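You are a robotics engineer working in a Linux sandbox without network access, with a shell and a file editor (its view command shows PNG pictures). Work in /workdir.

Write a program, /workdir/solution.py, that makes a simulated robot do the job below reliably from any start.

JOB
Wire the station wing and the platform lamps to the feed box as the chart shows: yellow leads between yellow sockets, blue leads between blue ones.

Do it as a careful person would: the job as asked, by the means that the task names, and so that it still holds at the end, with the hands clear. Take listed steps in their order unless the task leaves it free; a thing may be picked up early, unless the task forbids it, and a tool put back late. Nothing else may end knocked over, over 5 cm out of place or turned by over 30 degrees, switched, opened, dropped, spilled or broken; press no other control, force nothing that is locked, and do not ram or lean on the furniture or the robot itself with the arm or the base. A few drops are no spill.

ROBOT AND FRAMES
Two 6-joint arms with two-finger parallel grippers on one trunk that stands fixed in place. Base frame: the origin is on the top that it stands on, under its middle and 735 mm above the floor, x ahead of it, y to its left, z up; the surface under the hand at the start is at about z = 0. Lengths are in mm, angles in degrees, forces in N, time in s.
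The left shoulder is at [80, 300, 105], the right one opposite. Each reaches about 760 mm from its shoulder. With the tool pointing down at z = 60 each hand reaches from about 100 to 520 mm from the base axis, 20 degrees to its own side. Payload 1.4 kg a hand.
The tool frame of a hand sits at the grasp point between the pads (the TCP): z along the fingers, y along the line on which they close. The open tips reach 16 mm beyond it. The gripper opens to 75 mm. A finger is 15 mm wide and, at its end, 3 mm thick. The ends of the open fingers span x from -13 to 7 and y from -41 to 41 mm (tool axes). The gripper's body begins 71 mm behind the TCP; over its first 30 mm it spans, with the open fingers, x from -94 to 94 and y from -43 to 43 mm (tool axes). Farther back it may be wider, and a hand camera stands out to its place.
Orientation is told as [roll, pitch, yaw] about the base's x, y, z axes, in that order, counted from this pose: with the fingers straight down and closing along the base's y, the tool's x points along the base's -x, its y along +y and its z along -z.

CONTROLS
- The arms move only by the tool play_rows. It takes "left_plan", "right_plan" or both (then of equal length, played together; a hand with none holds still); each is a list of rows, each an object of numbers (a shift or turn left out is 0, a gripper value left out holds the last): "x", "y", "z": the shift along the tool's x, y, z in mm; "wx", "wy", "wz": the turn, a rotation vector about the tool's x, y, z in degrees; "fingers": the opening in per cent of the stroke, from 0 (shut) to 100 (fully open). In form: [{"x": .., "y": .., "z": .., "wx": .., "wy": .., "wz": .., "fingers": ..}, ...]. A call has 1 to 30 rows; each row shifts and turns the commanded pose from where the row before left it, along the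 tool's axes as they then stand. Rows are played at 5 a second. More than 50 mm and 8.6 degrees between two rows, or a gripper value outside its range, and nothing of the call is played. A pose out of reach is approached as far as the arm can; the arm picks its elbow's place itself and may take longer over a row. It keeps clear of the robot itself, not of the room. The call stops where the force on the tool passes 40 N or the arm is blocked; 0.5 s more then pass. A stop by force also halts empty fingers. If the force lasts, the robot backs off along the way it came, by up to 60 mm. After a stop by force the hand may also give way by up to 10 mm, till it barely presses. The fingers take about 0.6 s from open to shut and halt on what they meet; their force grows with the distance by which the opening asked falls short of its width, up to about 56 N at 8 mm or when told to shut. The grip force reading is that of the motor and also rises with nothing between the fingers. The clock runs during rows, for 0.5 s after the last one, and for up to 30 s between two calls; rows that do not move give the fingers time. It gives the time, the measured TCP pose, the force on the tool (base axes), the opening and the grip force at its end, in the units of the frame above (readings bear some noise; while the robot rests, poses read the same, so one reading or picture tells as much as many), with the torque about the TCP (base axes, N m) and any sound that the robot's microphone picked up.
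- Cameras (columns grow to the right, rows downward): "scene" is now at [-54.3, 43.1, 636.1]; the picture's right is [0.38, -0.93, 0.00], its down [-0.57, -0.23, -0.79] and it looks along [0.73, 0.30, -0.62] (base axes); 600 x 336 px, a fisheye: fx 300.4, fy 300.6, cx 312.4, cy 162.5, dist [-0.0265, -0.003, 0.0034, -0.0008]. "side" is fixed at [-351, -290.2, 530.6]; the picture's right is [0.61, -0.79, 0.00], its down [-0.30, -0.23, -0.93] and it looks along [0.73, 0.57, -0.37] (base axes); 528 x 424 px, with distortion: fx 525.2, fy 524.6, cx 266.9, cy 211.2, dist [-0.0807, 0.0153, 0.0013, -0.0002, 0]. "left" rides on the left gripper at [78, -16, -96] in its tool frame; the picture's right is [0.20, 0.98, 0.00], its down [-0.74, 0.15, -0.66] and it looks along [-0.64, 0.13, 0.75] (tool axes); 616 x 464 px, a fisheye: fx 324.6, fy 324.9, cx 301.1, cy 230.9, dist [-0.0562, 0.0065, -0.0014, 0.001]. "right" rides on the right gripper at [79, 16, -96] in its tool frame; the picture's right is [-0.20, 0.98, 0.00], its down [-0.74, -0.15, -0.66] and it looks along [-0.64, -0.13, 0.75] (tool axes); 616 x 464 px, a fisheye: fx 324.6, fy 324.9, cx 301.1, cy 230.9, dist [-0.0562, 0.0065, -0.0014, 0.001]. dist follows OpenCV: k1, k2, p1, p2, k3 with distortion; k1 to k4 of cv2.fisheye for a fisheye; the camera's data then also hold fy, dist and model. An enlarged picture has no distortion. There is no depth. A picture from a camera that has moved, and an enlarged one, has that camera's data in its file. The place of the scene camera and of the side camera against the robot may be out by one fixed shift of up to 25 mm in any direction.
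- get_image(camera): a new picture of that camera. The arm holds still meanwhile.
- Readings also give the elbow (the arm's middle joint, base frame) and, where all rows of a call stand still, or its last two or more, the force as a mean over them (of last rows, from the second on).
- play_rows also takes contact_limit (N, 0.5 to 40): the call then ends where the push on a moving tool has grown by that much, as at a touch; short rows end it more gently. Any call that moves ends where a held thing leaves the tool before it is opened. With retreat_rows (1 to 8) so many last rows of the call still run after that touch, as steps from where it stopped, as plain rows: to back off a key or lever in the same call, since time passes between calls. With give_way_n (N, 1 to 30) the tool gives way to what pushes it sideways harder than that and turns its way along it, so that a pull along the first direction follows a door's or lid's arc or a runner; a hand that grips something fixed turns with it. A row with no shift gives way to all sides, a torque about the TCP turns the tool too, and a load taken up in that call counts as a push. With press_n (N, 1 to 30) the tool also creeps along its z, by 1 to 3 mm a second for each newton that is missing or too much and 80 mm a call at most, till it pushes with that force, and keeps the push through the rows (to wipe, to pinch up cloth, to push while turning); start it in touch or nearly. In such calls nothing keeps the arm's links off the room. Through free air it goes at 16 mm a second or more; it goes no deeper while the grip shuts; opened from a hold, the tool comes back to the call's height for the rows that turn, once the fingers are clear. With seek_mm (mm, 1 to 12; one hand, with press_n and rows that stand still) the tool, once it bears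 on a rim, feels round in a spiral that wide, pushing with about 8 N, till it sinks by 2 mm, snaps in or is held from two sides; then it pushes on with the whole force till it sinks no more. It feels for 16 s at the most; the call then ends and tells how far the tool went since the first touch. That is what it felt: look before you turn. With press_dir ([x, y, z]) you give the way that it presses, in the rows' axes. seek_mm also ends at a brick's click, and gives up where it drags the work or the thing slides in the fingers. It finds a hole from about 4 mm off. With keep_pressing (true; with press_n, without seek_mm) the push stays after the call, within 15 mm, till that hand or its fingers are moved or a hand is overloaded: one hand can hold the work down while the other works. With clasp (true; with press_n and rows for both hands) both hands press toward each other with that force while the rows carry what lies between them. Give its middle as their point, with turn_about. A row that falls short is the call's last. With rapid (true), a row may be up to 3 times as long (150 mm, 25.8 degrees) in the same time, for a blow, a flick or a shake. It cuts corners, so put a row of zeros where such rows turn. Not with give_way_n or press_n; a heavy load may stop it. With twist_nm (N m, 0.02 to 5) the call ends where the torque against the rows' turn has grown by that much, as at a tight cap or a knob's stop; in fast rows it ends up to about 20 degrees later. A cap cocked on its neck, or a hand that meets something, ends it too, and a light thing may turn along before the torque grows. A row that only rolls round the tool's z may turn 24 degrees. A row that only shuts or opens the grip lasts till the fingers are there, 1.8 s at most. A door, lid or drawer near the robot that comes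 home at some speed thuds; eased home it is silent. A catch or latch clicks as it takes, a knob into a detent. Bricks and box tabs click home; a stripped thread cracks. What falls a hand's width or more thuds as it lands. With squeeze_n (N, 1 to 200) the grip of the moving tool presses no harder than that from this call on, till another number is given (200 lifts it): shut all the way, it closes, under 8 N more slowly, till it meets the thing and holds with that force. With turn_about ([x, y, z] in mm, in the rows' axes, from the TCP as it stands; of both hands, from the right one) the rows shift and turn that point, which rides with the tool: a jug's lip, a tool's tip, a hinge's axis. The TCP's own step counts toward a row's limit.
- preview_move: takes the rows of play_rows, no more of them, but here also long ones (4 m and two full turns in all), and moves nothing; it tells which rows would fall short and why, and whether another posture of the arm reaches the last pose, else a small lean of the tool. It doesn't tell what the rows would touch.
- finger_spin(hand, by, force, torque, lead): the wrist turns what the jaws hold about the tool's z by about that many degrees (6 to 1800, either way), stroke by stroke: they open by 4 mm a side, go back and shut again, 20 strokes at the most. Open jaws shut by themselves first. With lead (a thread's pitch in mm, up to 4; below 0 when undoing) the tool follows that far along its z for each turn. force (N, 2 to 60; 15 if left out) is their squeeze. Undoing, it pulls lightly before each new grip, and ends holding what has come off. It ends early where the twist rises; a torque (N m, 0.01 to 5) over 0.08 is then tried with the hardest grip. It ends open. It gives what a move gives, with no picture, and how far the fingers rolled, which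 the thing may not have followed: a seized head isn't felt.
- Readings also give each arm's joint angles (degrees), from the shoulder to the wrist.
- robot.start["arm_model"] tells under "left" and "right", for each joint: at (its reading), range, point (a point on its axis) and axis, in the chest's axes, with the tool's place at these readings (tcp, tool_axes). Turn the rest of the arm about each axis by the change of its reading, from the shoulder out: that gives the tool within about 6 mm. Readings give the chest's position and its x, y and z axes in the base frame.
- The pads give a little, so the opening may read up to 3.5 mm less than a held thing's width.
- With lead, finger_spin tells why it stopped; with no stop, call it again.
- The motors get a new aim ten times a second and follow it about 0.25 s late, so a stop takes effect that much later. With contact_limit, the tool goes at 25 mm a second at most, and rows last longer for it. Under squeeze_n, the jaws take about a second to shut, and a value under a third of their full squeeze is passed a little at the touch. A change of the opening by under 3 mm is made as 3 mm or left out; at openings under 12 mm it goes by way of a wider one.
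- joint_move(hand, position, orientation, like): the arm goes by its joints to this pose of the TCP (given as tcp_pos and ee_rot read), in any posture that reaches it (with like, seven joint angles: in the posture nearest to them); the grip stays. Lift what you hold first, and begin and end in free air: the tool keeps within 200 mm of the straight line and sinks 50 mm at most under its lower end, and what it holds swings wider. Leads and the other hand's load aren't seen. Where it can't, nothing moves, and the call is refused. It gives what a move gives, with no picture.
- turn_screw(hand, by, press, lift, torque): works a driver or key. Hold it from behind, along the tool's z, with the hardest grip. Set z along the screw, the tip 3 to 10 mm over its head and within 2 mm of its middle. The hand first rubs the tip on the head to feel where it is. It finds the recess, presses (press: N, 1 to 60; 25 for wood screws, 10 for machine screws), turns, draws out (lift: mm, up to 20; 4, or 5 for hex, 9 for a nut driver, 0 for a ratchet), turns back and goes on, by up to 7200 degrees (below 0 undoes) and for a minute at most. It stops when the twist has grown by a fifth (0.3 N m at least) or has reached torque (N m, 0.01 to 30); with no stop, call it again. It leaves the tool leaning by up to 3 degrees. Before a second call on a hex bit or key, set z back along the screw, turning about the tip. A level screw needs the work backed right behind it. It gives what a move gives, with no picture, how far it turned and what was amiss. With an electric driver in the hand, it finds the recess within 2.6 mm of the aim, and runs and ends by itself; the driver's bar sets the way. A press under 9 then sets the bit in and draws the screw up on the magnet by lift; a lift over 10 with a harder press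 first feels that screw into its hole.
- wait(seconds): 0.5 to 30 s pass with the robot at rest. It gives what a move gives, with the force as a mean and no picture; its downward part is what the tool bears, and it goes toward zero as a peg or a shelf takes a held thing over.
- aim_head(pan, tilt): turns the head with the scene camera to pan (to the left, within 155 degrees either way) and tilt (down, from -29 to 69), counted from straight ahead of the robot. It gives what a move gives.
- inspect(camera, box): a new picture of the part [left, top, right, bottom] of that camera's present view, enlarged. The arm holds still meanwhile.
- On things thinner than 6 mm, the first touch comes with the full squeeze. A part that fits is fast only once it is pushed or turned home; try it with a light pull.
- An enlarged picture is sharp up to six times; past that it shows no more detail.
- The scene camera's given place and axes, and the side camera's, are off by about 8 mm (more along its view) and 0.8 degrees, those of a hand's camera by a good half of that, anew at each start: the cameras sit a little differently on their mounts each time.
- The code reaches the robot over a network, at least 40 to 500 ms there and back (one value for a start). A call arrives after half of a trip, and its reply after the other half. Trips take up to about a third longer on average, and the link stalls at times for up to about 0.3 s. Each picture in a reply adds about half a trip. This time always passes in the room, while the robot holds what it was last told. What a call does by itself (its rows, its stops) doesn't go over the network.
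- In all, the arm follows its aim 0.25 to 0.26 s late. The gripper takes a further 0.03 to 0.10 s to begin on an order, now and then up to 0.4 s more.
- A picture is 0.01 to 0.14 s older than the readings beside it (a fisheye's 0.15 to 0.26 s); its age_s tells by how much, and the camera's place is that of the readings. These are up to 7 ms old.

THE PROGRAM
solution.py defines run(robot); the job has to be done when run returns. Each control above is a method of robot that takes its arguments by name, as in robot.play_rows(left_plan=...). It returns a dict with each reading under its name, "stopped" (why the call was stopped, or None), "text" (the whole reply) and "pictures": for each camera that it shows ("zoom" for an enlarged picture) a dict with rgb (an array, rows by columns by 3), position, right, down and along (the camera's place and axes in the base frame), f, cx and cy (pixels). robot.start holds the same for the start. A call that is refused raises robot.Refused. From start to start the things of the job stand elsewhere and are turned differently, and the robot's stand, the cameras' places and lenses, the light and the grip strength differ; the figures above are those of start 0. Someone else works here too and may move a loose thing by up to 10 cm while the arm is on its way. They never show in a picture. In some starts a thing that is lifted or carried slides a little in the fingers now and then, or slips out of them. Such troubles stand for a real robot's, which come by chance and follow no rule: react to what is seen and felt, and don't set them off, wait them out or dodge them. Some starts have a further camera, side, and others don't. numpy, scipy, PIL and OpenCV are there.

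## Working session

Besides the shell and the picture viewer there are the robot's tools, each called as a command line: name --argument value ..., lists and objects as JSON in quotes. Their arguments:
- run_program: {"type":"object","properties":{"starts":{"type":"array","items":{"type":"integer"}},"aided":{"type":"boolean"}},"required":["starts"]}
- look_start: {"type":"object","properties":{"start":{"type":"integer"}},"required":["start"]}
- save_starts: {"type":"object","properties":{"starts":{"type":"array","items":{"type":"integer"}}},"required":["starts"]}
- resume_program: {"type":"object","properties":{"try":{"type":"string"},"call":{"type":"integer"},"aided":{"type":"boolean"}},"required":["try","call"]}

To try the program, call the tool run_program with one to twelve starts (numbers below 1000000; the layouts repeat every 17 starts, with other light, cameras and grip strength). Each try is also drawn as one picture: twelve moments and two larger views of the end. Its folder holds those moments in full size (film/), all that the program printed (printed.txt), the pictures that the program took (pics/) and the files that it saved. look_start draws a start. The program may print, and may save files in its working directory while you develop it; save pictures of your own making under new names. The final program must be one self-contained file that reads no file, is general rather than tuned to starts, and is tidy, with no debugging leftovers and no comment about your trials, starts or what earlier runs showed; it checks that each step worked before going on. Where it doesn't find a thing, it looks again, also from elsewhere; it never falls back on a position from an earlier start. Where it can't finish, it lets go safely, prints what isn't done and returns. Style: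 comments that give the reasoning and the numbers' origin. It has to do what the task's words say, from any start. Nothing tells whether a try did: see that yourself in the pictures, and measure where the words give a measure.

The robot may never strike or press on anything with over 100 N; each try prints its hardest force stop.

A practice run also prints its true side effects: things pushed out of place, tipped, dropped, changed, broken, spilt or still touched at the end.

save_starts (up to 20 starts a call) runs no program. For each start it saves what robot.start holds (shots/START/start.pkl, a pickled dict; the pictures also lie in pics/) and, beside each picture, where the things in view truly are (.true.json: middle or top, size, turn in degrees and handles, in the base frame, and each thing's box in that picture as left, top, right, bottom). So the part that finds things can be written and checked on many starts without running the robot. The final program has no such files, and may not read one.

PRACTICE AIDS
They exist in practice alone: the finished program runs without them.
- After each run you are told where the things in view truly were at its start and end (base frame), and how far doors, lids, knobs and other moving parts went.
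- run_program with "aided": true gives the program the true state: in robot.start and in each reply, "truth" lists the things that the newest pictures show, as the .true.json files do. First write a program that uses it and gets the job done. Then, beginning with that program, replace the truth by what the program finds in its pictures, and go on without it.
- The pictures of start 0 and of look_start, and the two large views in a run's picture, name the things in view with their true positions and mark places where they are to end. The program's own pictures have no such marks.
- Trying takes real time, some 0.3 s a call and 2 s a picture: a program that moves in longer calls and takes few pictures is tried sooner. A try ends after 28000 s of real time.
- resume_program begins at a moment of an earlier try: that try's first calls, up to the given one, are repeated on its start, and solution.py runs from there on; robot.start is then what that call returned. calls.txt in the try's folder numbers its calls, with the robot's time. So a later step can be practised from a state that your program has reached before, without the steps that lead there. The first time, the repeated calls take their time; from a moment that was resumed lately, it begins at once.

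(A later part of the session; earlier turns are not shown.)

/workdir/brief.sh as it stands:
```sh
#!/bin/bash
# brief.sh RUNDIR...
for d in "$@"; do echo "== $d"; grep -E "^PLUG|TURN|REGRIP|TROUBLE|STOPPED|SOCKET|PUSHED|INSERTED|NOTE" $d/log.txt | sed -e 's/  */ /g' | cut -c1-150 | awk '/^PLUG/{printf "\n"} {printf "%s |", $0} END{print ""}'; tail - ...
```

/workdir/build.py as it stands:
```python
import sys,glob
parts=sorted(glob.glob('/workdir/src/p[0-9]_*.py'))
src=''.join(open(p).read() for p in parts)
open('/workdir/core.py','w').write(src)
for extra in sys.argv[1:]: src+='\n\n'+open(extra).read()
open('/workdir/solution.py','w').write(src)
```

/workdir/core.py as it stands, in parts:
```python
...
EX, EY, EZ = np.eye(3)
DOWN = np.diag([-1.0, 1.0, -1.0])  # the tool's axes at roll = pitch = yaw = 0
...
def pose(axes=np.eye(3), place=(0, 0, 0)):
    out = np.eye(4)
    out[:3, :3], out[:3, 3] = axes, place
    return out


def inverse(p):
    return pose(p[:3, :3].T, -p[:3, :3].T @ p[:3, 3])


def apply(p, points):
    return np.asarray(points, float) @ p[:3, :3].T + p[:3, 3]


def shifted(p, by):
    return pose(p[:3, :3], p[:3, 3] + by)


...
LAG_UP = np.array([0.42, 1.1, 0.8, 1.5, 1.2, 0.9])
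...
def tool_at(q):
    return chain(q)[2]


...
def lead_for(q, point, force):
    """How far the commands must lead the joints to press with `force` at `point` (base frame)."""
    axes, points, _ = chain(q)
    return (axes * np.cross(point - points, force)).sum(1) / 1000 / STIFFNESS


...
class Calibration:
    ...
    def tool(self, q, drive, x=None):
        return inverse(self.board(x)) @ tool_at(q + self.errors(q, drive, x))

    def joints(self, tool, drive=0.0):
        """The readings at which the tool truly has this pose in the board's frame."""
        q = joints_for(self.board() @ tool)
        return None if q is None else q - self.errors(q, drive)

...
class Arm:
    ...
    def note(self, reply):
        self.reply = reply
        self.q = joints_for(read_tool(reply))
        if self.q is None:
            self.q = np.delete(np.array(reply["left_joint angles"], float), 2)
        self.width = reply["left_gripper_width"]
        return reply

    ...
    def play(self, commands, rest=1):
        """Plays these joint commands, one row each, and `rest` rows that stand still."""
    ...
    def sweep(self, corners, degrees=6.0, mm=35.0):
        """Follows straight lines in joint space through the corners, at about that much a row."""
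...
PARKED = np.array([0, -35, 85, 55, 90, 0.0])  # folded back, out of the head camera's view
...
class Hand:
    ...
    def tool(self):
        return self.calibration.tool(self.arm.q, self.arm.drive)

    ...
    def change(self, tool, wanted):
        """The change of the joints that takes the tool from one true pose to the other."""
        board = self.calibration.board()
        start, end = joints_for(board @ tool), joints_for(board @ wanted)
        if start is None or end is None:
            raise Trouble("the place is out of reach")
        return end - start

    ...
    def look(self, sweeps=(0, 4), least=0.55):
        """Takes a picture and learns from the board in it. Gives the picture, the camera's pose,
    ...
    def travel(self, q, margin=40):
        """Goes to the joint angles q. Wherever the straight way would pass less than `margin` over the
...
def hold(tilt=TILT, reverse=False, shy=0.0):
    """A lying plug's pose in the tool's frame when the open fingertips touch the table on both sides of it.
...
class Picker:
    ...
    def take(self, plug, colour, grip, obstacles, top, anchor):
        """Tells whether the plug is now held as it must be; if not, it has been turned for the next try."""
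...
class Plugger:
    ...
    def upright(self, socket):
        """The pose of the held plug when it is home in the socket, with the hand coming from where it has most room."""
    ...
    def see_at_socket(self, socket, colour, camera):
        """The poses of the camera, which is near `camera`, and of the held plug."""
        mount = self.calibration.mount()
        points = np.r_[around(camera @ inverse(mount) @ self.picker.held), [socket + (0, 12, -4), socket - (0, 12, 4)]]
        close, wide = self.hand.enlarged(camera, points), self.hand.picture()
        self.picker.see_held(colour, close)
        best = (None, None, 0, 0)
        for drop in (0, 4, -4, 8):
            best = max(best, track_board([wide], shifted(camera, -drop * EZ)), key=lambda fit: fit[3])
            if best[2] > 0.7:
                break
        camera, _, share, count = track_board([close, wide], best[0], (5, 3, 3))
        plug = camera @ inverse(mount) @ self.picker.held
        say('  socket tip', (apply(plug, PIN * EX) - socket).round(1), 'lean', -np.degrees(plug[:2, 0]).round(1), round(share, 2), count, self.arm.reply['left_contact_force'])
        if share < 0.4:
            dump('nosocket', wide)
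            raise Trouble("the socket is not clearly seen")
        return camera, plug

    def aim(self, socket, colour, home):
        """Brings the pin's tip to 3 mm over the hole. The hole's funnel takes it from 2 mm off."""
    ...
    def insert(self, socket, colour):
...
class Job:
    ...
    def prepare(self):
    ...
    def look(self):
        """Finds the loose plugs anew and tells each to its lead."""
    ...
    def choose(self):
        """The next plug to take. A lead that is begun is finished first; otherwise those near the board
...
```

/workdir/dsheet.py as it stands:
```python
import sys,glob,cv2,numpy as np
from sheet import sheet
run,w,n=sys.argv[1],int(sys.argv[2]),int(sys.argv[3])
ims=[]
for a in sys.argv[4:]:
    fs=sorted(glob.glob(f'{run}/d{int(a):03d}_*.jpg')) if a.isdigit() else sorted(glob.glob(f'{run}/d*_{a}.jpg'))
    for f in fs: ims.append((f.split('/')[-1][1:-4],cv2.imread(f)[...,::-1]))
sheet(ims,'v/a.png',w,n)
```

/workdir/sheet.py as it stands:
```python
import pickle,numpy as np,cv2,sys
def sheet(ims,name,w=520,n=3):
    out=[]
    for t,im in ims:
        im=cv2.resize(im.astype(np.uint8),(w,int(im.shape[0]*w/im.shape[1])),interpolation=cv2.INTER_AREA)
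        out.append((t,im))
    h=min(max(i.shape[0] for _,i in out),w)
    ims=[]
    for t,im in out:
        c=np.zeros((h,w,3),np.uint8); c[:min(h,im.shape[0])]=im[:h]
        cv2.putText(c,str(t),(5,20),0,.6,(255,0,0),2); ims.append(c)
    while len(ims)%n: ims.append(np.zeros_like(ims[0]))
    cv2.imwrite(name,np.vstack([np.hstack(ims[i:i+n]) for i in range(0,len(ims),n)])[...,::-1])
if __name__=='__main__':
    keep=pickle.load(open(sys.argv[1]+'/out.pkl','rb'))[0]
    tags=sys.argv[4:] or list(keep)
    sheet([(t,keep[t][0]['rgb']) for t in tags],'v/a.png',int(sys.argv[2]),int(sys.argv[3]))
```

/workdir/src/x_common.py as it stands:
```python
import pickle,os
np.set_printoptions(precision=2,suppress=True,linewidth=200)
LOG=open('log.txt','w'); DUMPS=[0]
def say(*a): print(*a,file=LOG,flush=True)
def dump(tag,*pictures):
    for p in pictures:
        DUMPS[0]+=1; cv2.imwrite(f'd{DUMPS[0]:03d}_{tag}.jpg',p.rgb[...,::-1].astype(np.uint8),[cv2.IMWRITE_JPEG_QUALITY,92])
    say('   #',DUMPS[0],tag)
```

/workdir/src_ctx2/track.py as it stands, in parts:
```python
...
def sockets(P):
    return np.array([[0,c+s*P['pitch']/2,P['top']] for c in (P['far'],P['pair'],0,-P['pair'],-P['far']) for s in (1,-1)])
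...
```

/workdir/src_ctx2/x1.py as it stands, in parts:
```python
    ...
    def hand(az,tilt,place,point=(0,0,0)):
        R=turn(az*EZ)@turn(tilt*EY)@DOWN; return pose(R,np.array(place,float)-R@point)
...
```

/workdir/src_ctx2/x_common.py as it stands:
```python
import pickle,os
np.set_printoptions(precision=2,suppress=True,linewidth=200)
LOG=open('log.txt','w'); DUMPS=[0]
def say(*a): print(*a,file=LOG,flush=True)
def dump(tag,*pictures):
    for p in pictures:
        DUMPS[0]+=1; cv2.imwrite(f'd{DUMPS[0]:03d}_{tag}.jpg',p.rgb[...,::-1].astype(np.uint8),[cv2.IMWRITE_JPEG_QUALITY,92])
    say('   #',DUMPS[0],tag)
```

```bash
cd /workdir; for r in 24 21; do grep -E "socket tip|held|PUSHED|SOCKET|STOPPED" runs/015_start$r/log.txt | awk '/held/{h=$0;next} /socket tip/{print $0, h; next} {print}' | sed -e 's/  */ /g; s/socket tip//' | awk '{a[NR]=$0} END{for(i=1;i<=NR;i++){ split(a[i],f,/[][]/); split(f[2],g," "); if (a[i] ~ /PUSHED/ || (a[i] ~ /lean/ && g[3]<-3)) print a[i]}}' | cut -c1-125; done
```

```text
  [-0.2 -0.2 -3.6] lean [1.7 0.2] 0.87 280 [1.0, 0.5, 4.7] # 14 held
  [-0.4 -0.1 -4.5] lean [1.9 0.1] 0.87 272 [1.7, -0.1, 6.8] # 15 held
  [-0.4 -0. -8.3] lean [2.2 0. ] 0.85 265 [4.2, -0.2, 12.2] # 16 held
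  [-0.5 -0. -8.7] lean [2.1 0.1] 0.85 265 [7.2, -1.0, 14.1] # 17 held
  [-0.5 -0. -9.4] lean [2.1 0. ] 0.86 266 [8.8, 1.5, 17.4] # 18 held
  [-0.5 -0. -9.9] lean [2.1 0. ] 0.86 269 [-2.3, 0.4, 3.3] # 19 held
 PUSHED 29 9.9
  [-0. -0. -4.2] lean [0.6 0.1] 0.84 423 [-1.2, 2.6, 5.6] # 38 held
  [-0.3 0.3 -7.5] lean [ 0.8 -0.2] 0.81 405 [0.7, 0.9, 9.0] # 39 held
  [-0.4 0. -8.8] lean [ 1. -0.2] 0.81 405 [1.2, 1.7, 15.7] # 40 held
  [ -3.1 -0.5 -13.9] lean [ 1.8 -0.4] 0.75 372 [2.9, -0.3, 21.1] # 41 held
 PUSHED 20 13.9
  [-0.1 0.2 -7.6] lean [ 0.6 -0.2] 0.7 300 [-0.2, 4.0, 5.3] # 61 held
  [-0.3 0.2 -8.7] lean [ 0.7 -0.2] 0.68 288 [0.8, 2.7, 9.0] # 62 held
  [ -0.5 -0. -14.1] lean [-0.5 -0.5] 0.61 259 [0.8, 0.0, 16.4] # 63 held
 PUSHED 14 14.1
  [-0.3 0.1 -7.3] lean [ 1.3 -0.5] 0.8 344 [-0.9, 1.4, 4.3] # 87 held
  [-0.4 0.1 -8. ] lean [ 1.4 -0.5] 0.82 344 [2.5, 0.8, 7.8] # 88 held
  [-0.4 0.1 -9.3] lean [ 1.5 -0.6] 0.79 332 [3.6, 1.6, 13.1] # 89 held
  [ -4. -0.3 -13.9] lean [ 2. -0.8] 0.77 318 [6.5, 0.7, 16.6] # 90 held
 PUSHED 20 13.9
  [-0.2 0.1 -7.9] lean [0.9 0. ] 0.76 259 [0.5, 2.4, 4.5] # 103 held
  [-0.2 0.1 -8.8] lean [ 0.8 -0. ] 0.75 256 [0.7, 2.8, 9.5] # 104 held
  [ -3.2 0.1 -14. ] lean [ 1.8 -0.2] 0.66 227 [0.3, 2.6, 15.6] # 105 held
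 PUSHED 14 14.0
  [-0.7 0.3 -4.2] lean [ 1.4 -0.3] 0.76 346 [0.1, 0.9, 5.4] # 133 held
  [-0.4 0.3 -7.6] lean [ 1.3 -0.5] 0.74 330 [1.4, 2.1, 7.8] # 134 held
  [-0.5 0.2 -9. ] lean [ 1.6 -0.5] 0.72 321 [3.0, 0.8, 13.5] # 135 held
  [-0.4 0.3 -9.3] lean [ 1.4 -0.5] 0.72 322 [7.1, -0.9, 16.0] # 136 held
  [ -0.6 0.4 -11.5] lean [ 1.7 -0.6] 0.69 306 [7.1, 0.8, 21.7] # 137 held
  [ -0.6 0.4 -11.9] lean [ 1.7 -0.5] 0.68 301 [-1.2, -1.2, 1.1] # 138 held
 PUSHED 29 11.9
  [ 0.3 0.1 -3.9] lean [ 1.4 -0.4] 0.72 212 [-0.7, -1.2, 3.0] # 151 held
  [ 0.4 0.2 -6.9] lean [ 1.6 -0.5] 0.68 193 [4.3, -1.0, 4.1] # 152 held
  [ 0.4 0.2 -8.2] lean [ 1.7 -0.4] 0.68 190 [6.9, -1.1, 8.4] # 153 held
  [ 0.5 0.2 -8.5] lean [ 1.5 -0.5] 0.68 190 [12.4, -2.7, 10.3] # 154 held
  [ 0.4 0.2 -9.2] lean [ 1.3 -0.4] 0.68 191 [13.3, -4.4, 13.2] # 155 held
  [ 0.1 0.1 -9.7] lean [ 1.7 -0.4] 0.63 179 [2.9, -0.9, -1.4] # 156 held
 PUSHED 29 9.7
  [-0.1 0.5 -7.7] lean [ 1.3 -0.7] 0.65 333 [-0.6, 3.3, 5.3] # 175 held
  [-0.1 0.5 -8.1] lean [ 1.5 -0.7] 0.65 329 [0.5, 1.0, 9.4] # 176 held
  [ 1. 0.2 -9.8] lean [ 0.1 -0.9] 0.62 313 [0.5, 1.1, 14.4] # 177 held
  [ 0.1 0.3 -11.8] lean [ 1.3 -1. ] 0.6 306 [2.6, -0.9, 19.1] # 178 held
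  [ -0. 0.3 -12.1] lean [ 1.2 -1. ] 0.6 303 [0.7, 1.2, 24.9] # 179 held
  [ -0.2 0.5 -12. ] lean [ 1.7 -0.7] 0.6 306 [-0.9, -0.8, 1.7] # 180 held
 PUSHED 29 12.0
  [ 0.1 0.1 -3.5] lean [ 1. -0.3] 0.86 334 [-0.3, -1.2, 4.4] # 15 held
  [ 0.2 0.1 -4.9] lean [ 1.1 -0.4] 0.84 321 [1.0, 0.5, 8.0] # 16 held
  [ 0. 0.1 -8.6] lean [ 1.4 -0.7] 0.75 287 [2.0, 0.5, 13.4] # 17 held
  [-0.1 0.1 -9. ] lean [ 1.1 -0.7] 0.76 290 [3.5, -0.7, 15.5] # 18 held
  [ 0. 0.2 -9.8] lean [ 0.3 -0.7] 0.73 281 [2.6, -2.1, 20.8] # 19 held
  [ 0.2 0.2 -11.9] lean [-2.2 -0.7] 0.7 269 [3.6, -1.1, -0.5] # 20 held
 PUSHED 29 11.9
  [-0.3 0.1 -5.6] lean [1.1 0.3] 0.84 344 [1.9, 0.2, 5.5] # 47 held
  [-0.3 0.1 -8.7] lean [1. 0.4] 0.8 324 [3.0, -1.0, 11.6] # 48 held
  [-0.4 0. -9.5] lean [0.9 0.4] 0.8 326 [4.6, 0.7, 14.6] # 49 held
  [ 1.8 0.3 -13.1] lean [-9.3 -0.6] 0.75 305 [8.0, 1.3, 17.1] # 50 held
 PUSHED 25 13.1
  [ 0. 0.1 -3.9] lean [ 0.1 -0.4] 0.75 228 [-1.2, -3.1, 3.6] # 71 held
  [-0.6 -0. -7.3] lean [ 0.8 -0.6] 0.69 207 [-0.2, -1.1, 6.0] # 72 held
  [-0.6 0. -8.6] lean [ 1.1 -0.5] 0.67 200 [0.4, -0.4, 12.9] # 73 held
  [-0.6 0.2 -9.9] lean [ 1.1 -0.3] 0.64 189 [0.1, -0.5, 18.6] # 74 held
  [ -1.7 -0.3 -14.2] lean [2.5 0.3] 0.54 160 [3.0, -0.6, 21.1] # 75 held
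 PUSHED 25 14.2
  [-0.6 0. -7. ] lean [ 1.4 -0.9] 0.62 216 [-0.8, 0.5, 7.5] # 140 held
  [-1.1 0. -7.8] lean [ 1.7 -0.9] 0.61 208 [-0.4, 0.8, 10.5] # 141 held
  [-1. 0.1 -8.8] lean [ 1.9 -1. ] 0.62 212 [1.5, -1.1, 14.6] # 142 held
  [-1. 0.1 -9.2] lean [ 1.7 -1. ] 0.64 218 [3.6, -0.7, 17.1] # 143 held
  [ -2. 0. -13.9] lean [ 1. -1.4] 0.56 193 [4.1, -1.4, 21.8] # 144 held
 PUSHED 25 13.9
  [-0.2 0.2 -4.1] lean [ 0.6 -0.1] 0.83 370 [1.2, -0.7, 2.4] # 206 held
  [-0.3 0.2 -7.5] lean [1.2 0.1] 0.78 346 [1.4, -0.6, 5.0] # 207 held
  [-0.3 0.2 -9.5] lean [1.2 0.1] 0.77 340 [4.0, -0.2, 11.5] # 208 held
  [ -2.9 -0.2 -14.2] lean [3.5 1. ] 0.73 323 [6.6, 1.3, 15.4] # 209 held
 PUSHED 20 14.2
  [-0.1 0. -7.1] lean [ 1.8 -0. ] 0.69 323 [0.2, -1.2, 4.7] # 224 held
  [-0.2 0. -7.8] lean [ 1.8 -0.1] 0.71 324 [2.5, -1.6, 7.5] # 225 held
  [-0.3 0. -9.3] lean [ 2.1 -0.1] 0.68 315 [6.4, -2.6, 9.7] # 226 held
  [ -0. 0.1 -12.9] lean [ 1.8 -0.3] 0.63 290 [11.3, -2.4, 11.1] # 227 held
  [ -3.5 -0.5 -14. ] lean [3.5 0.2] 0.59 272 [7.0, -1.8, 18.2] # 228 held
 PUSHED 25 14.0
  [-3.6 -0.4 -4.1] lean [1.7 0.2] 0.64 176 [0.6, -2.5, 2.8] # 250 held
  [ 0.2 0.2 -4.8] lean [0.5 0.2] 0.62 168 [0.8, -1.5, 6.2] # 251 held
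  [ 0.3 0.2 -8.5] lean [0.2 0.3] 0.65 176 [1.9, -0.9, 11.3] # 252 held
  [ 0.2 0.1 -9.7] lean [0.2 0.4] 0.64 172 [1.1, -0.4, 17.8] # 253 held
  [ -2.4 -0.1 -14.3] lean [2.4 1.2] 0.62 165 [2.9, 1.0, 21.1] # 254 held
 PUSHED 25 14.3
  [ 0.6 0.1 -3.9] lean [-0.3 -0.7] 0.69 318 [-3.0, -0.8, 5.0] # 282 held
  [ 0.5 0.2 -4.5] lean [ 0.2 -0.7] 0.67 302 [-0.1, 0.0, 7.0] # 283 held
  [-4.1 -0.8 -6.2] lean [5.2 0.1] 0.65 292 [6.5, 0.1, 9.1] # 284 held
  [-4.9 -0.6 -6.3] lean [9.3 0.4] 0.65 296 [9.5, -2.1, 11.1] # 285 held
 PUSHED 20 6.3
```

```bash
cd /workdir; for d in runs/015*; do echo $d $(stat -c %y $d/d001* | cut -c12-19) $(stat -c %y $d/log.txt | cut -c12-19) $(stat -c %y $d/film.png | cut -c12-19) $(grep -c -E "inspect|get_image" $d/calls.txt) $(wc -l < $d/calls.txt); done; du -sh runs; df -h /workdir | tail -1; python3 dsheet.py runs/015_start24 530 3 survey
```

```text
runs/015_start19 17:12:49 17:27:32 00:00:00 392 678
runs/015_start21 17:12:55 17:40:42 00:00:00 447 901
runs/015_start24 17:12:54 17:32:55 00:00:00 303 571
runs/015_start25 17:12:54 17:20:17 00:00:00 185 340
1.4G	runs
/dev/vda        252G  2.9G   79G   4% /
```

View /workdir/v/a.png

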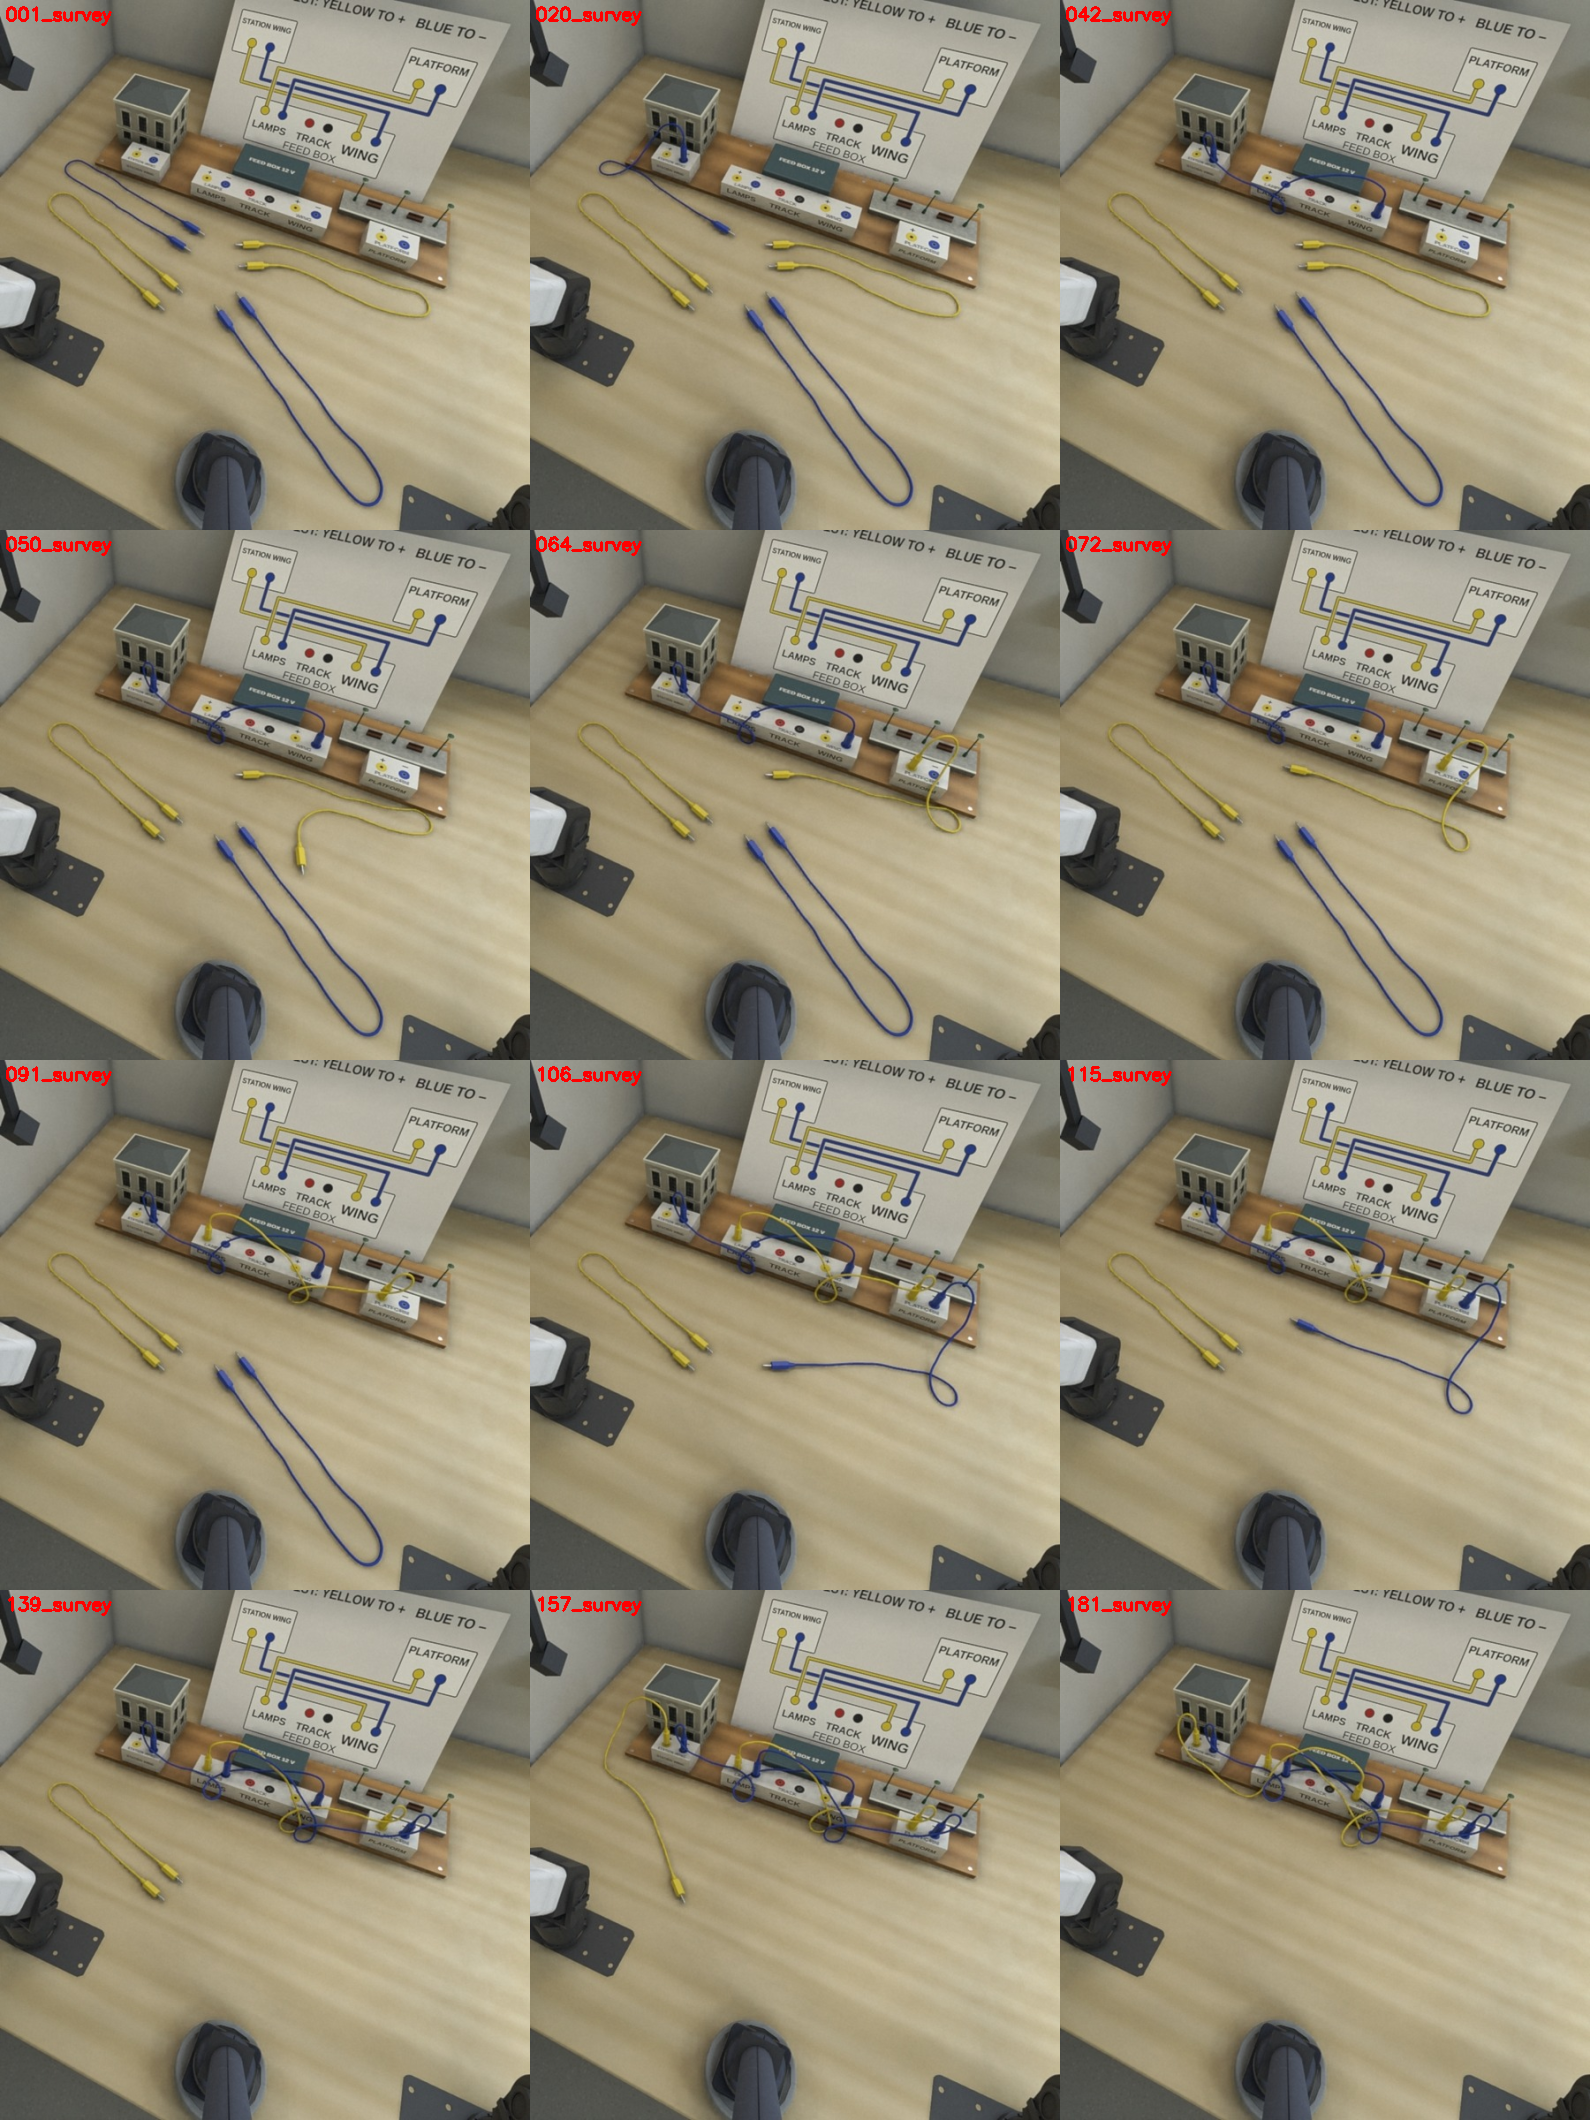

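```bash
cd /workdir
grep -v -E "option|survey" runs/015_start24/log.txt | grep -A8 REGRIP | cut -c1-100 | head -70;  grep -v -E "option|survey" runs/015_start21/log.txt | grep -A22 "REGRIP at .-210.  -60" | grep -v "#" | cut -c1-100 | head -40
```

```text
  REGRIP at [-110.   60.    6.] -103
  lying [-111.4   60.6    4.9] -103 [ 0. -0.] 0.82
   # 27 lying
  lying [-111.4   60.4    5.6] -103 [ 0. -0.] 0.83
   # 28 lying
  settle 1 [-1.6 -0.9 -0.6]
  grip 11.9 129.0
  held [-1.  0.  0.] [ 1.7 -0.5 -0.7] 0.87 11.9
   # 29 held
--
  REGRIP at [-170. -120.    6.] -152
  lying [-175.3 -119.5    5.4] -160 [ 4. -1.] 0.39
   # 49 lying
TROUBLE the plug is not clearly seen
PLUG yellow PLATFORM [-181. -122.    6.] -161 (34.0, False, 0) 212.0
  look 0 [ 0.2 -0.4  0.3  1.4 -0.5  0.1] 0.6 140
   # 51 find
  lying [-181.5 -122.     5.5] -161 [ 0. -0.] 0.92
   # 52 lying
--
  REGRIP at [-70.  20.   6.] 66
  lying [-67.8  20.8   2.5] 76 [-0.  6.] 0.24
   # 71 lying
TROUBLE the plug is not clearly seen
PLUG yellow PLATFORM [-75.   7.   5.] 98 (15, False, 0) 307.9
  look 0 [-0.1 -0.2 -0.1 -0.4  0.6 -0.6] 0.54 224
  look 4 [-0.1 -0.2 -0.1 -0.4  0.6 -0.6] 0.54 225
   # 73 find
  lying [-74.8   6.2   5.3] 100 [0. 0.] 0.91
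--
  REGRIP at [-70.  40.   6.] 68
  lying [-76.6  35.4   4.7] 78 [0. 1.] 0.79
   # 79 lying
  lying [-79.2  35.7   4.9] 89 [0. 0.] 0.82
   # 80 lying
  settle 1 [-1.3  0.5 -1.7]
  grip 11.9 345.9
  held [-0. -0. -1.] [ 2.4 -0.8  0.5] 0.92 11.9
   # 81 held
--
  REGRIP at [-110.  -20.    6.] 56
  lying [-112.7  -18.1    5. ] 70 [0. 1.] 0.24
   # 114 lying
TROUBLE the plug is not clearly seen
PLUG blue PLATFORM [-117.  -19.    5.] 87 (15, False, 0) 482.5
  look 0 [-0.  -0.2  0.1 -0.3  0.2 -0.4] 0.61 253
   # 116 find
  lying [-116.4  -19.     5.1] 86 [-0.  0.] 0.87
   # 117 lying
--
  REGRIP at [-90.  20.   6.] 67
  lying [-95.2  20.5   4.5] 76 [-1.  0.] 0.41
   # 122 lying
  lying [-99.8  15.6   4.6] 83 [0. 0.] 0.86
   # 123 lying
  settle 1 [ 1.   0.7 -1.1]
  grip 11.9 519.1
  held [-1. -1. -1.] [ 0.1 -0.9  0.1] 0.88 11.9
   # 124 held
  REGRIP at [-210.  -60.    6.] 113
  lying [-213.9  -55.3    5.7] 115 [0. 0.] 0.86
  lying [-214.8  -54.8    6.1] 116 [0. 0.] 0.84
  settle 1 [5.4 1.5 1.3]
  lying [-214.7  -54.5    6.1] 117 [0. 0.] 0.8
  settle 1 [ 5.3 -0.3  0.4]
  lying [-214.9  -55.1    6. ] 117 [0. 0.] 0.76
  settle 1 [ 4.2 -0.6  0.1]
  lying [-214.9  -54.9    6. ] 116 [0. 0.] 0.81
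  settle 1 [ 3.2 -0.3  0.1]
  lying [-214.9  -55.     6.1] 116 [0. 0.] 0.81
  settle 1 [ 3.1 -0.4 -0. ]
  grip 11.8 649.6
  held [-2.  1. -0.] [-4.  -0.2  0.2] 0.85 11.8
  REGRIP at [-210.  -60.    6.] 113
  lying [-211.6  -58.4    6.2] 115 [0. 0.] 0.83
  lying [-211.5  -58.4    6.2] 115 [0. 0.] 0.82
  settle 1 [ 3.  -0.3  0.3]
  lying [-211.4  -58.1    6.3] 115 [0. 0.] 0.8
  settle 1 [ 2.8 -1.   0.2]
  lying [-211.5  -58.4    6.2] 115 [0. 0.] 0.82
  settle 1 [ 2.4 -0.7  0.2]
  grip 11.8 664.3
  held [0. 0. 0.] [-3.1  0.   0.5] 0.83 11.8
  REGRIP at [-210.  -60.    6.] 113
  lying [-213.2  -56.9   -1.5] 114 [ 1. -1.] 0.61
  lying [-212.3  -56.7   -1.2] 114 [ 1. -4.] 0.62
  settle 1 [2.2 0.6 6. ]
  lying [-212.2  -56.7   -1.5] 114 [ 1. -1.] 0.63
  settle 1 [1.9 0.5 6.3]
  lying [-212.4  -56.8   -1.3] 115 [ 0. -4.] 0.6
  settle 1 [2.1 0.6 6. ]
  lying [-212.5  -56.8   -1.2] 115 [ 1. -4.] 0.62
  settle 1 [2.  0.6 6. ]
  lying [-212.4  -56.7   -1.3] 115 [ 1. -1.] 0.6
  settle 1 [2.  0.6 6.1]
TROUBLE the fingers do not come to rest beside the plug
PLUG blue PLATFORM [-207.  -60.    5.] 121 (34.0, False, 0) 687.2
  look 0 [-0.1  0.3 -0.1  0.7  0.1  1.8] 0.61 331
  lying [-206.6  -59.5    5.9] 120 [-0.  0.] 0.87
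```

```bash
cd /workdir; python3 dsheet.py runs/015_start24 390 4 49 71 79 80 114 122 123 124
```

```text
(no output)
```

View /workdir/v/a.png

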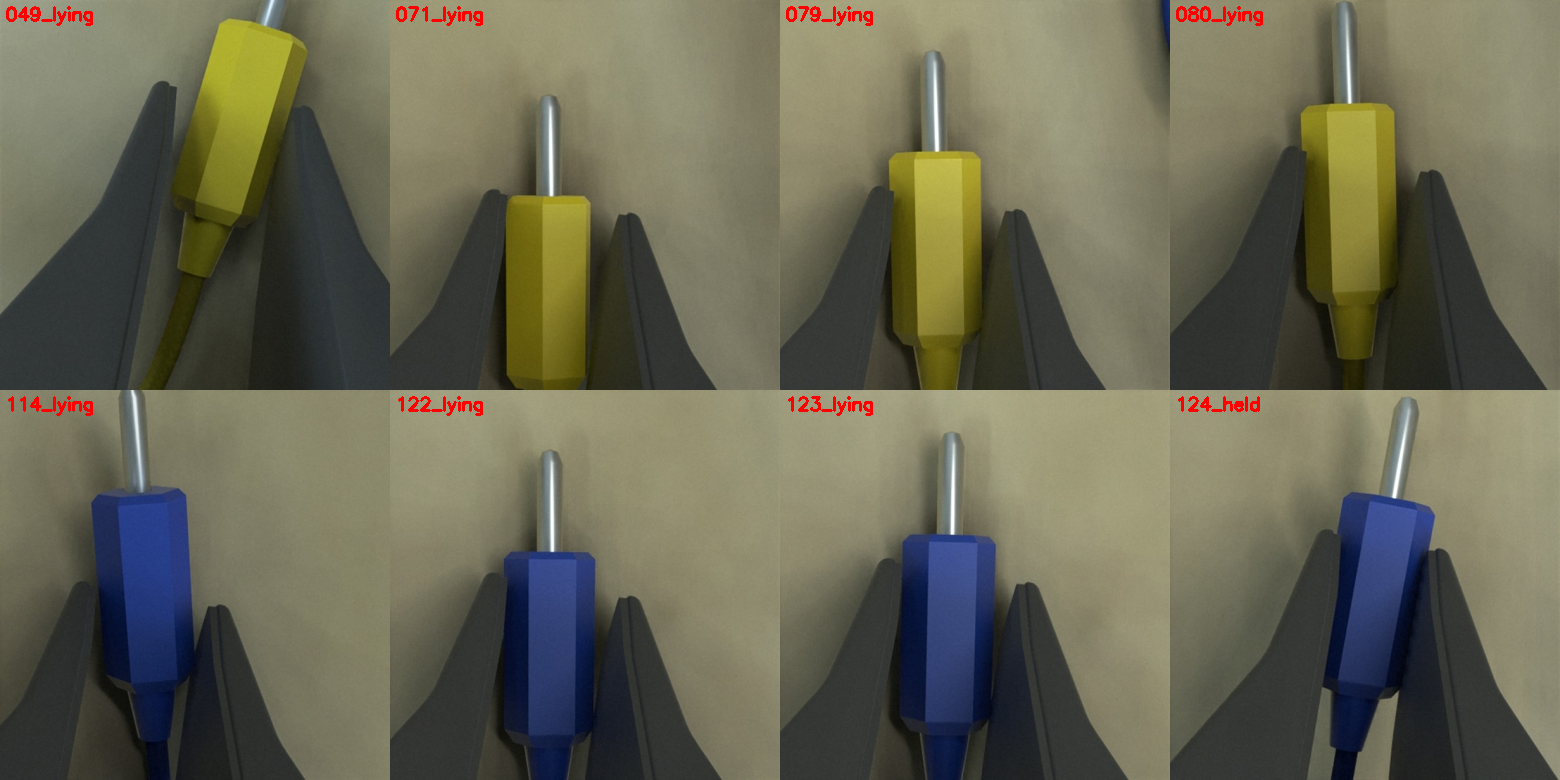

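```bash
cd /workdir; for r in 24 21; do grep -E "^  held|PUSHED" runs/015_start$r/log.txt | grep -B1 PUSHED | grep -v '^--' | paste - - | sed 's/  */ /g'; done; python3 dsheet.py runs/015_start24 390 4 19 137 138 179 180 156 41 63
```

```text
 held [ 1. 0. -0.] [-0.7 -0.5 -0.7] 0.78 11.9	 PUSHED 29 9.9
 held [ 0. -0. 0.] [ 1.8 -0.2 2.2] 0.78 11.9	 PUSHED 20 13.9
 held [ 0. -0. 0.] [ 0.2 -0.6 1.9] 0.72 11.9	 PUSHED 14 14.1
 held [ 1. -1. 0.] [ 2.8 -0.5 3.9] 0.72 11.9	 PUSHED 20 13.9
 held [ 3. -1. 0.] [ 2.5 -0.5 2. ] 0.69 11.9	 PUSHED 14 14.0
 held [-1. -0. -0.] [ 0.1 -0.9 0.2] 0.87 11.9	 PUSHED 29 11.9
 held [-0. 1. -0.] [-0.6 -0.9 -0.4] 0.79 11.9	 PUSHED 29 9.7
 held [ 0. -1. -0.] [ 0.1 -0.8 -0.3] 0.77 11.9	 PUSHED 29 12.0
 held [1. 4. 1.] [ 1.6 1.6 -1.6] 0.88 11.2	 PUSHED 29 11.9
 held [ 4. 11. -2.] [2.9 0.7 1.3] 0.53 11.4	 PUSHED 25 13.1
 held [ 1. -1. 0.] [-0.8 -0.1 -2. ] 0.84 11.4	 PUSHED 25 14.2
 held [ 3. 1. -0.] [0.7 0.2 1.6] 0.7 11.8	 PUSHED 25 13.9
 held [ 2. -2. 1.] [4.8 0. 0.8] 0.64 11.6	 PUSHED 20 14.2
 held [ 6. -1. 0.] [0. 0.3 1.8] 0.79 11.6	 PUSHED 25 14.0
 held [-3. -1. -0.] [ 3.3 0. -2.5] 0.69 11.0	 PUSHED 25 14.3
 held [-1. -9. 1.] [0.6 0. 1.3] 0.52 11.6	 PUSHED 20 6.3
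```

View /workdir/v/a.png

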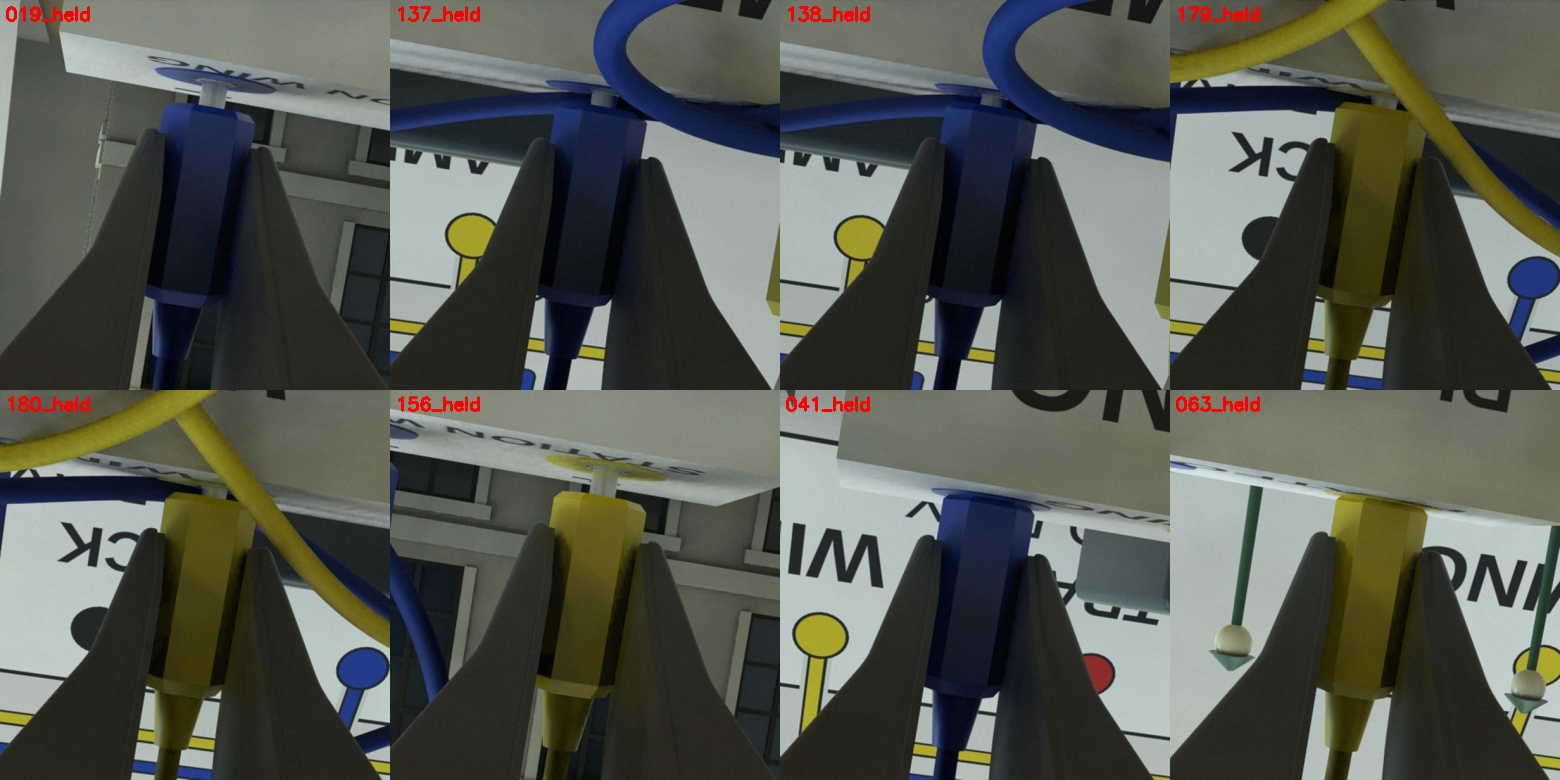

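```bash
cd /workdir; cat > src/x8.py <<'E'
def extra(reply):
    return [l for l in reply['text'].split('\n') if not l.startswith(('t:','left_','right_','chest','head'))]
def run(robot):
    job=Job(robot); job.prepare(); job.look()
    lead,plug,grip,ob=job.choose(); pk,pl,hand,arm=job.picker,job.plugger,job.hand,job.arm
    pk.take(plug,lead.colour,grip,ob,job.top,None); socket=lead.sockets[0]; colour=lead.colour
    home=pl.upright(socket)
    hand.travel(hand.calibration.joints(shifted(home @ inverse(hold()), home[:3, 2] * 25 + 50 * EZ)))
    camera=pl.aim(socket,colour,home)
    board=hand.calibration.board(); point=apply(board,socket); up=board[:3,2]
    f0=np.array(arm.reply['left_contact_force']); side=np.zeros(3); say('q',arm.q,'newton',lead_for(arm.q,point,-up))
    arm.play([arm.q+(0,LAG_UP[1]+1.2,0.3,0.5,0,0)+lead_for(arm.q,point,-3*up)]*2)
    camera,p=pl.see_at_socket(socket,colour,camera)
    for level in (8,8,12,15,18,20,22,24,26,28,30,33):
        f=np.array(arm.reply['left_contact_force'])-f0; side+=0.6*(f-up*(f@up))
        goal=arm.q+lead_for(arm.q,point,-level*up+side)
        arm.play(np.linspace(arm.command,goal,4)[1:],2)
        camera,p=pl.see_at_socket(socket,colour,camera)
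        say('LEVEL',level,side.round(1),'lag',(arm.command-arm.q).round(1),arm.reply['left_ft_torque'],extra(arm.reply))
    arm.play(np.linspace(arm.command,arm.q,12)[1:]); say('eased',arm.reply['left_contact_force'],extra(arm.reply))
    arm.grip(23); tool=hand.tool()
    arm.sweep([arm.q + hand.change(tool, shifted(tool, -k * tool[:3, 2])) for k in (15, 30, 45)], 2, 8)
    hand.travel(PARKED); say('parked',arm.q-PARKED,arm.command-arm.q)
    target=np.array([5,-20,90,50,80,10.]); T=tool_at(target); m=T[:3,:3]@DOWN
    rpy=np.degrees([np.arctan2(m[2,1],m[2,2]),-np.arcsin(m[2,0]),np.arctan2(m[1,0],m[0,0])])
    r=arm.note(robot.joint_move(hand='left',position=T[:3,3].tolist(),orientation=rpy.tolist(),like=np.insert(target,2,0).tolist()))
    say('joint_move',arm.q-target,extra(r),r['t']); arm.command=target
    for d in (6,-6,6,-6):
        arm.play(np.linspace(arm.command,target+d,5)[1:],2); say('lag',d,arm.command-arm.q)
    for d in (1,-1):
        r=robot.play_rows(left_plan=[{'x':0,'z':45*d}]*12); say('far',extra(r),r['stopped'],[k for k in r if k not in robot.start])
        break
E
sed -i 's/r=robot.play_rows(left_plan=\[{.x.:0,.z.:45\*d}\]\*12)/r=robot.play_rows(left_plan=[{"x":0,"wz":8.5}]*18)/' src/x8.py; grep -n "wz" src/x8.py; python3 build.py src/x_common.py src/x8.py
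```

```text
31:        r=robot.play_rows(left_plan=[{"x":0,"wz":8.5}]*18); say('far',extra(r),r['stopped'],[k for k in r if k not in robot.start])
```

run_program --starts '[25,24]'

```text
start 25: the program ran to its end; ended at 137 s after 106 calls; force stops 1, the hardest at 40 N; side effects: none; picture: runs/016_start25/film.png
truly, at the start (base frame, mm): yellow lead middle [539.0, 557.0, 2.0]; yellow plug middle [456.0, 427.0, 6.0], turned 155.0 degrees; yellow plug middle [492.0, 410.0, 6.0], turned 155.0 degrees; yellow lead middle [280.0, 104.0, 2.0]; yellow plug middle [385.0, 218.0, 6.0], turned 130.0 degrees; yellow plug middle [411.0, 188.0, 6.0], turned 130.0 degrees; blue lead middle [571.0, 401.0, 2.0]; blue plug middle [446.0, 310.0, 6.0], turned 133.0 degrees; blue plug middle [473.0, 281.0, 6.0], turned 133.0 degrees; blue lead middle [203.0, 208.0, 2.0]; blue plug middle [304.0, 325.0, 6.0], turned 132.0 degrees; blue plug middle [331.0, 295.0, 6.0], turned 132.0 degrees; scatter jar middle [543.0, -168.0, 396.0], turned -147.0 degrees; wiring chart middle [648.0, 31.0, 133.0], turned -135.0 degrees; model goods van middle [556.0, -153.0, 527.0], turned 43.0 degrees; scatter jar middle [618.0, -93.0, 396.0], turned -138.0 degrees
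truly, at the end (base frame, mm): yellow lead middle [539.0, 557.0, 2.0]; yellow plug middle [456.0, 427.0, 6.0], turned 155.0 degrees; yellow plug middle [492.0, 410.0, 6.0], turned 155.0 degrees; yellow lead middle [290.0, 60.0, 23.0]; yellow plug middle [349.0, 50.0, 52.0], turned -136.0 degrees; yellow plug middle [411.0, 188.0, 6.0], turned 130.0 degrees; blue lead middle [571.0, 401.0, 2.0]; blue plug middle [446.0, 310.0, 6.0], turned 133.0 degrees; blue plug middle [473.0, 281.0, 6.0], turned 133.0 degrees; blue lead middle [203.0, 208.0, 2.0]; blue plug middle [304.0, 325.0, 6.0], turned 132.0 degrees; blue plug middle [331.0, 295.0, 6.0], turned 132.0 degrees; scatter jar middle [543.0, -168.0, 396.0], turned -147.0 degrees; model goods van middle [556.0, -153.0, 527.0], turned 43.0 degrees; scatter jar middle [618.0, -93.0, 396.0], turned -138.0 degrees; scatter jar middle [693.0, -18.0, 396.0], turned -129.0 degrees

start 24: the program ran to its end; ended at 120 s after 99 calls; force stops 0; side effects: none; picture: runs/016_start24/film.png
truly, at the start (base frame, mm): yellow lead middle [250.0, 306.0, 2.0]; yellow plug middle [179.0, 169.0, 6.0], turned 160.0 degrees; yellow plug middle [216.0, 156.0, 6.0], turned 160.0 degrees; yellow lead middle [338.0, -89.0, 2.0]; yellow plug middle [299.0, 50.0, 6.0], turned -153.0 degrees; yellow plug middle [335.0, 69.0, 6.0], turned -153.0 degrees; blue lead middle [341.0, 318.0, 2.0]; blue plug middle [287.0, 173.0, 6.0], turned 167.0 degrees; blue plug middle [326.0, 164.0, 6.0], turned 167.0 degrees; blue lead middle [128.0, -75.0, 2.0]; blue plug middle [197.0, 63.0, 6.0], turned 146.0 degrees; blue plug middle [230.0, 40.0, 6.0], turned 146.0 degrees; wiring chart middle [635.0, 29.0, 133.0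], turned -90.0 degrees; scatter jar middle [703.0, 265.0, 396.0], turned -102.0 degrees; scatter jar middle [703.0, 371.0, 396.0], turned -93.0 degrees; scatter jar middle [703.0, 159.0, 396.0], turned -75.0 degrees
truly, at the end (base frame, mm): yellow lead middle [250.0, 306.0, 2.0]; yellow plug middle [179.0, 169.0, 6.0], turned 160.0 degrees; yellow plug middle [216.0, 156.0, 6.0], turned 160.0 degrees; yellow lead middle [338.0, -89.0, 2.0]; yellow plug middle [299.0, 50.0, 6.0], turned -153.0 degrees; yellow plug middle [335.0, 69.0, 6.0], turned -153.0 degrees; blue lead middle [383.0, 331.0, 24.0]; blue plug middle [411.0, 278.0, 52.0], turned 90.0 degrees; blue plug middle [326.0, 164.0, 6.0], turned 167.0 degrees; blue lead middle [128.0, -75.0, 2.0]; blue plug middle [197.0, 63.0, 6.0], turned 146.0 degrees; blue plug middle [230.0, 40.0, 6.0], turned 146.0 degrees; scatter jar middle [703.0, 265.0, 396.0], turned -102.0 degrees; model goods van middle [702.0, 299.0, 527.0], turned 88.0 degrees; scatter jar middle [703.0, 159.0, 396.0], turned -75.0 degrees; model goods van middle [702.0, 161.0, 527.0], turned 92.0 degrees
```

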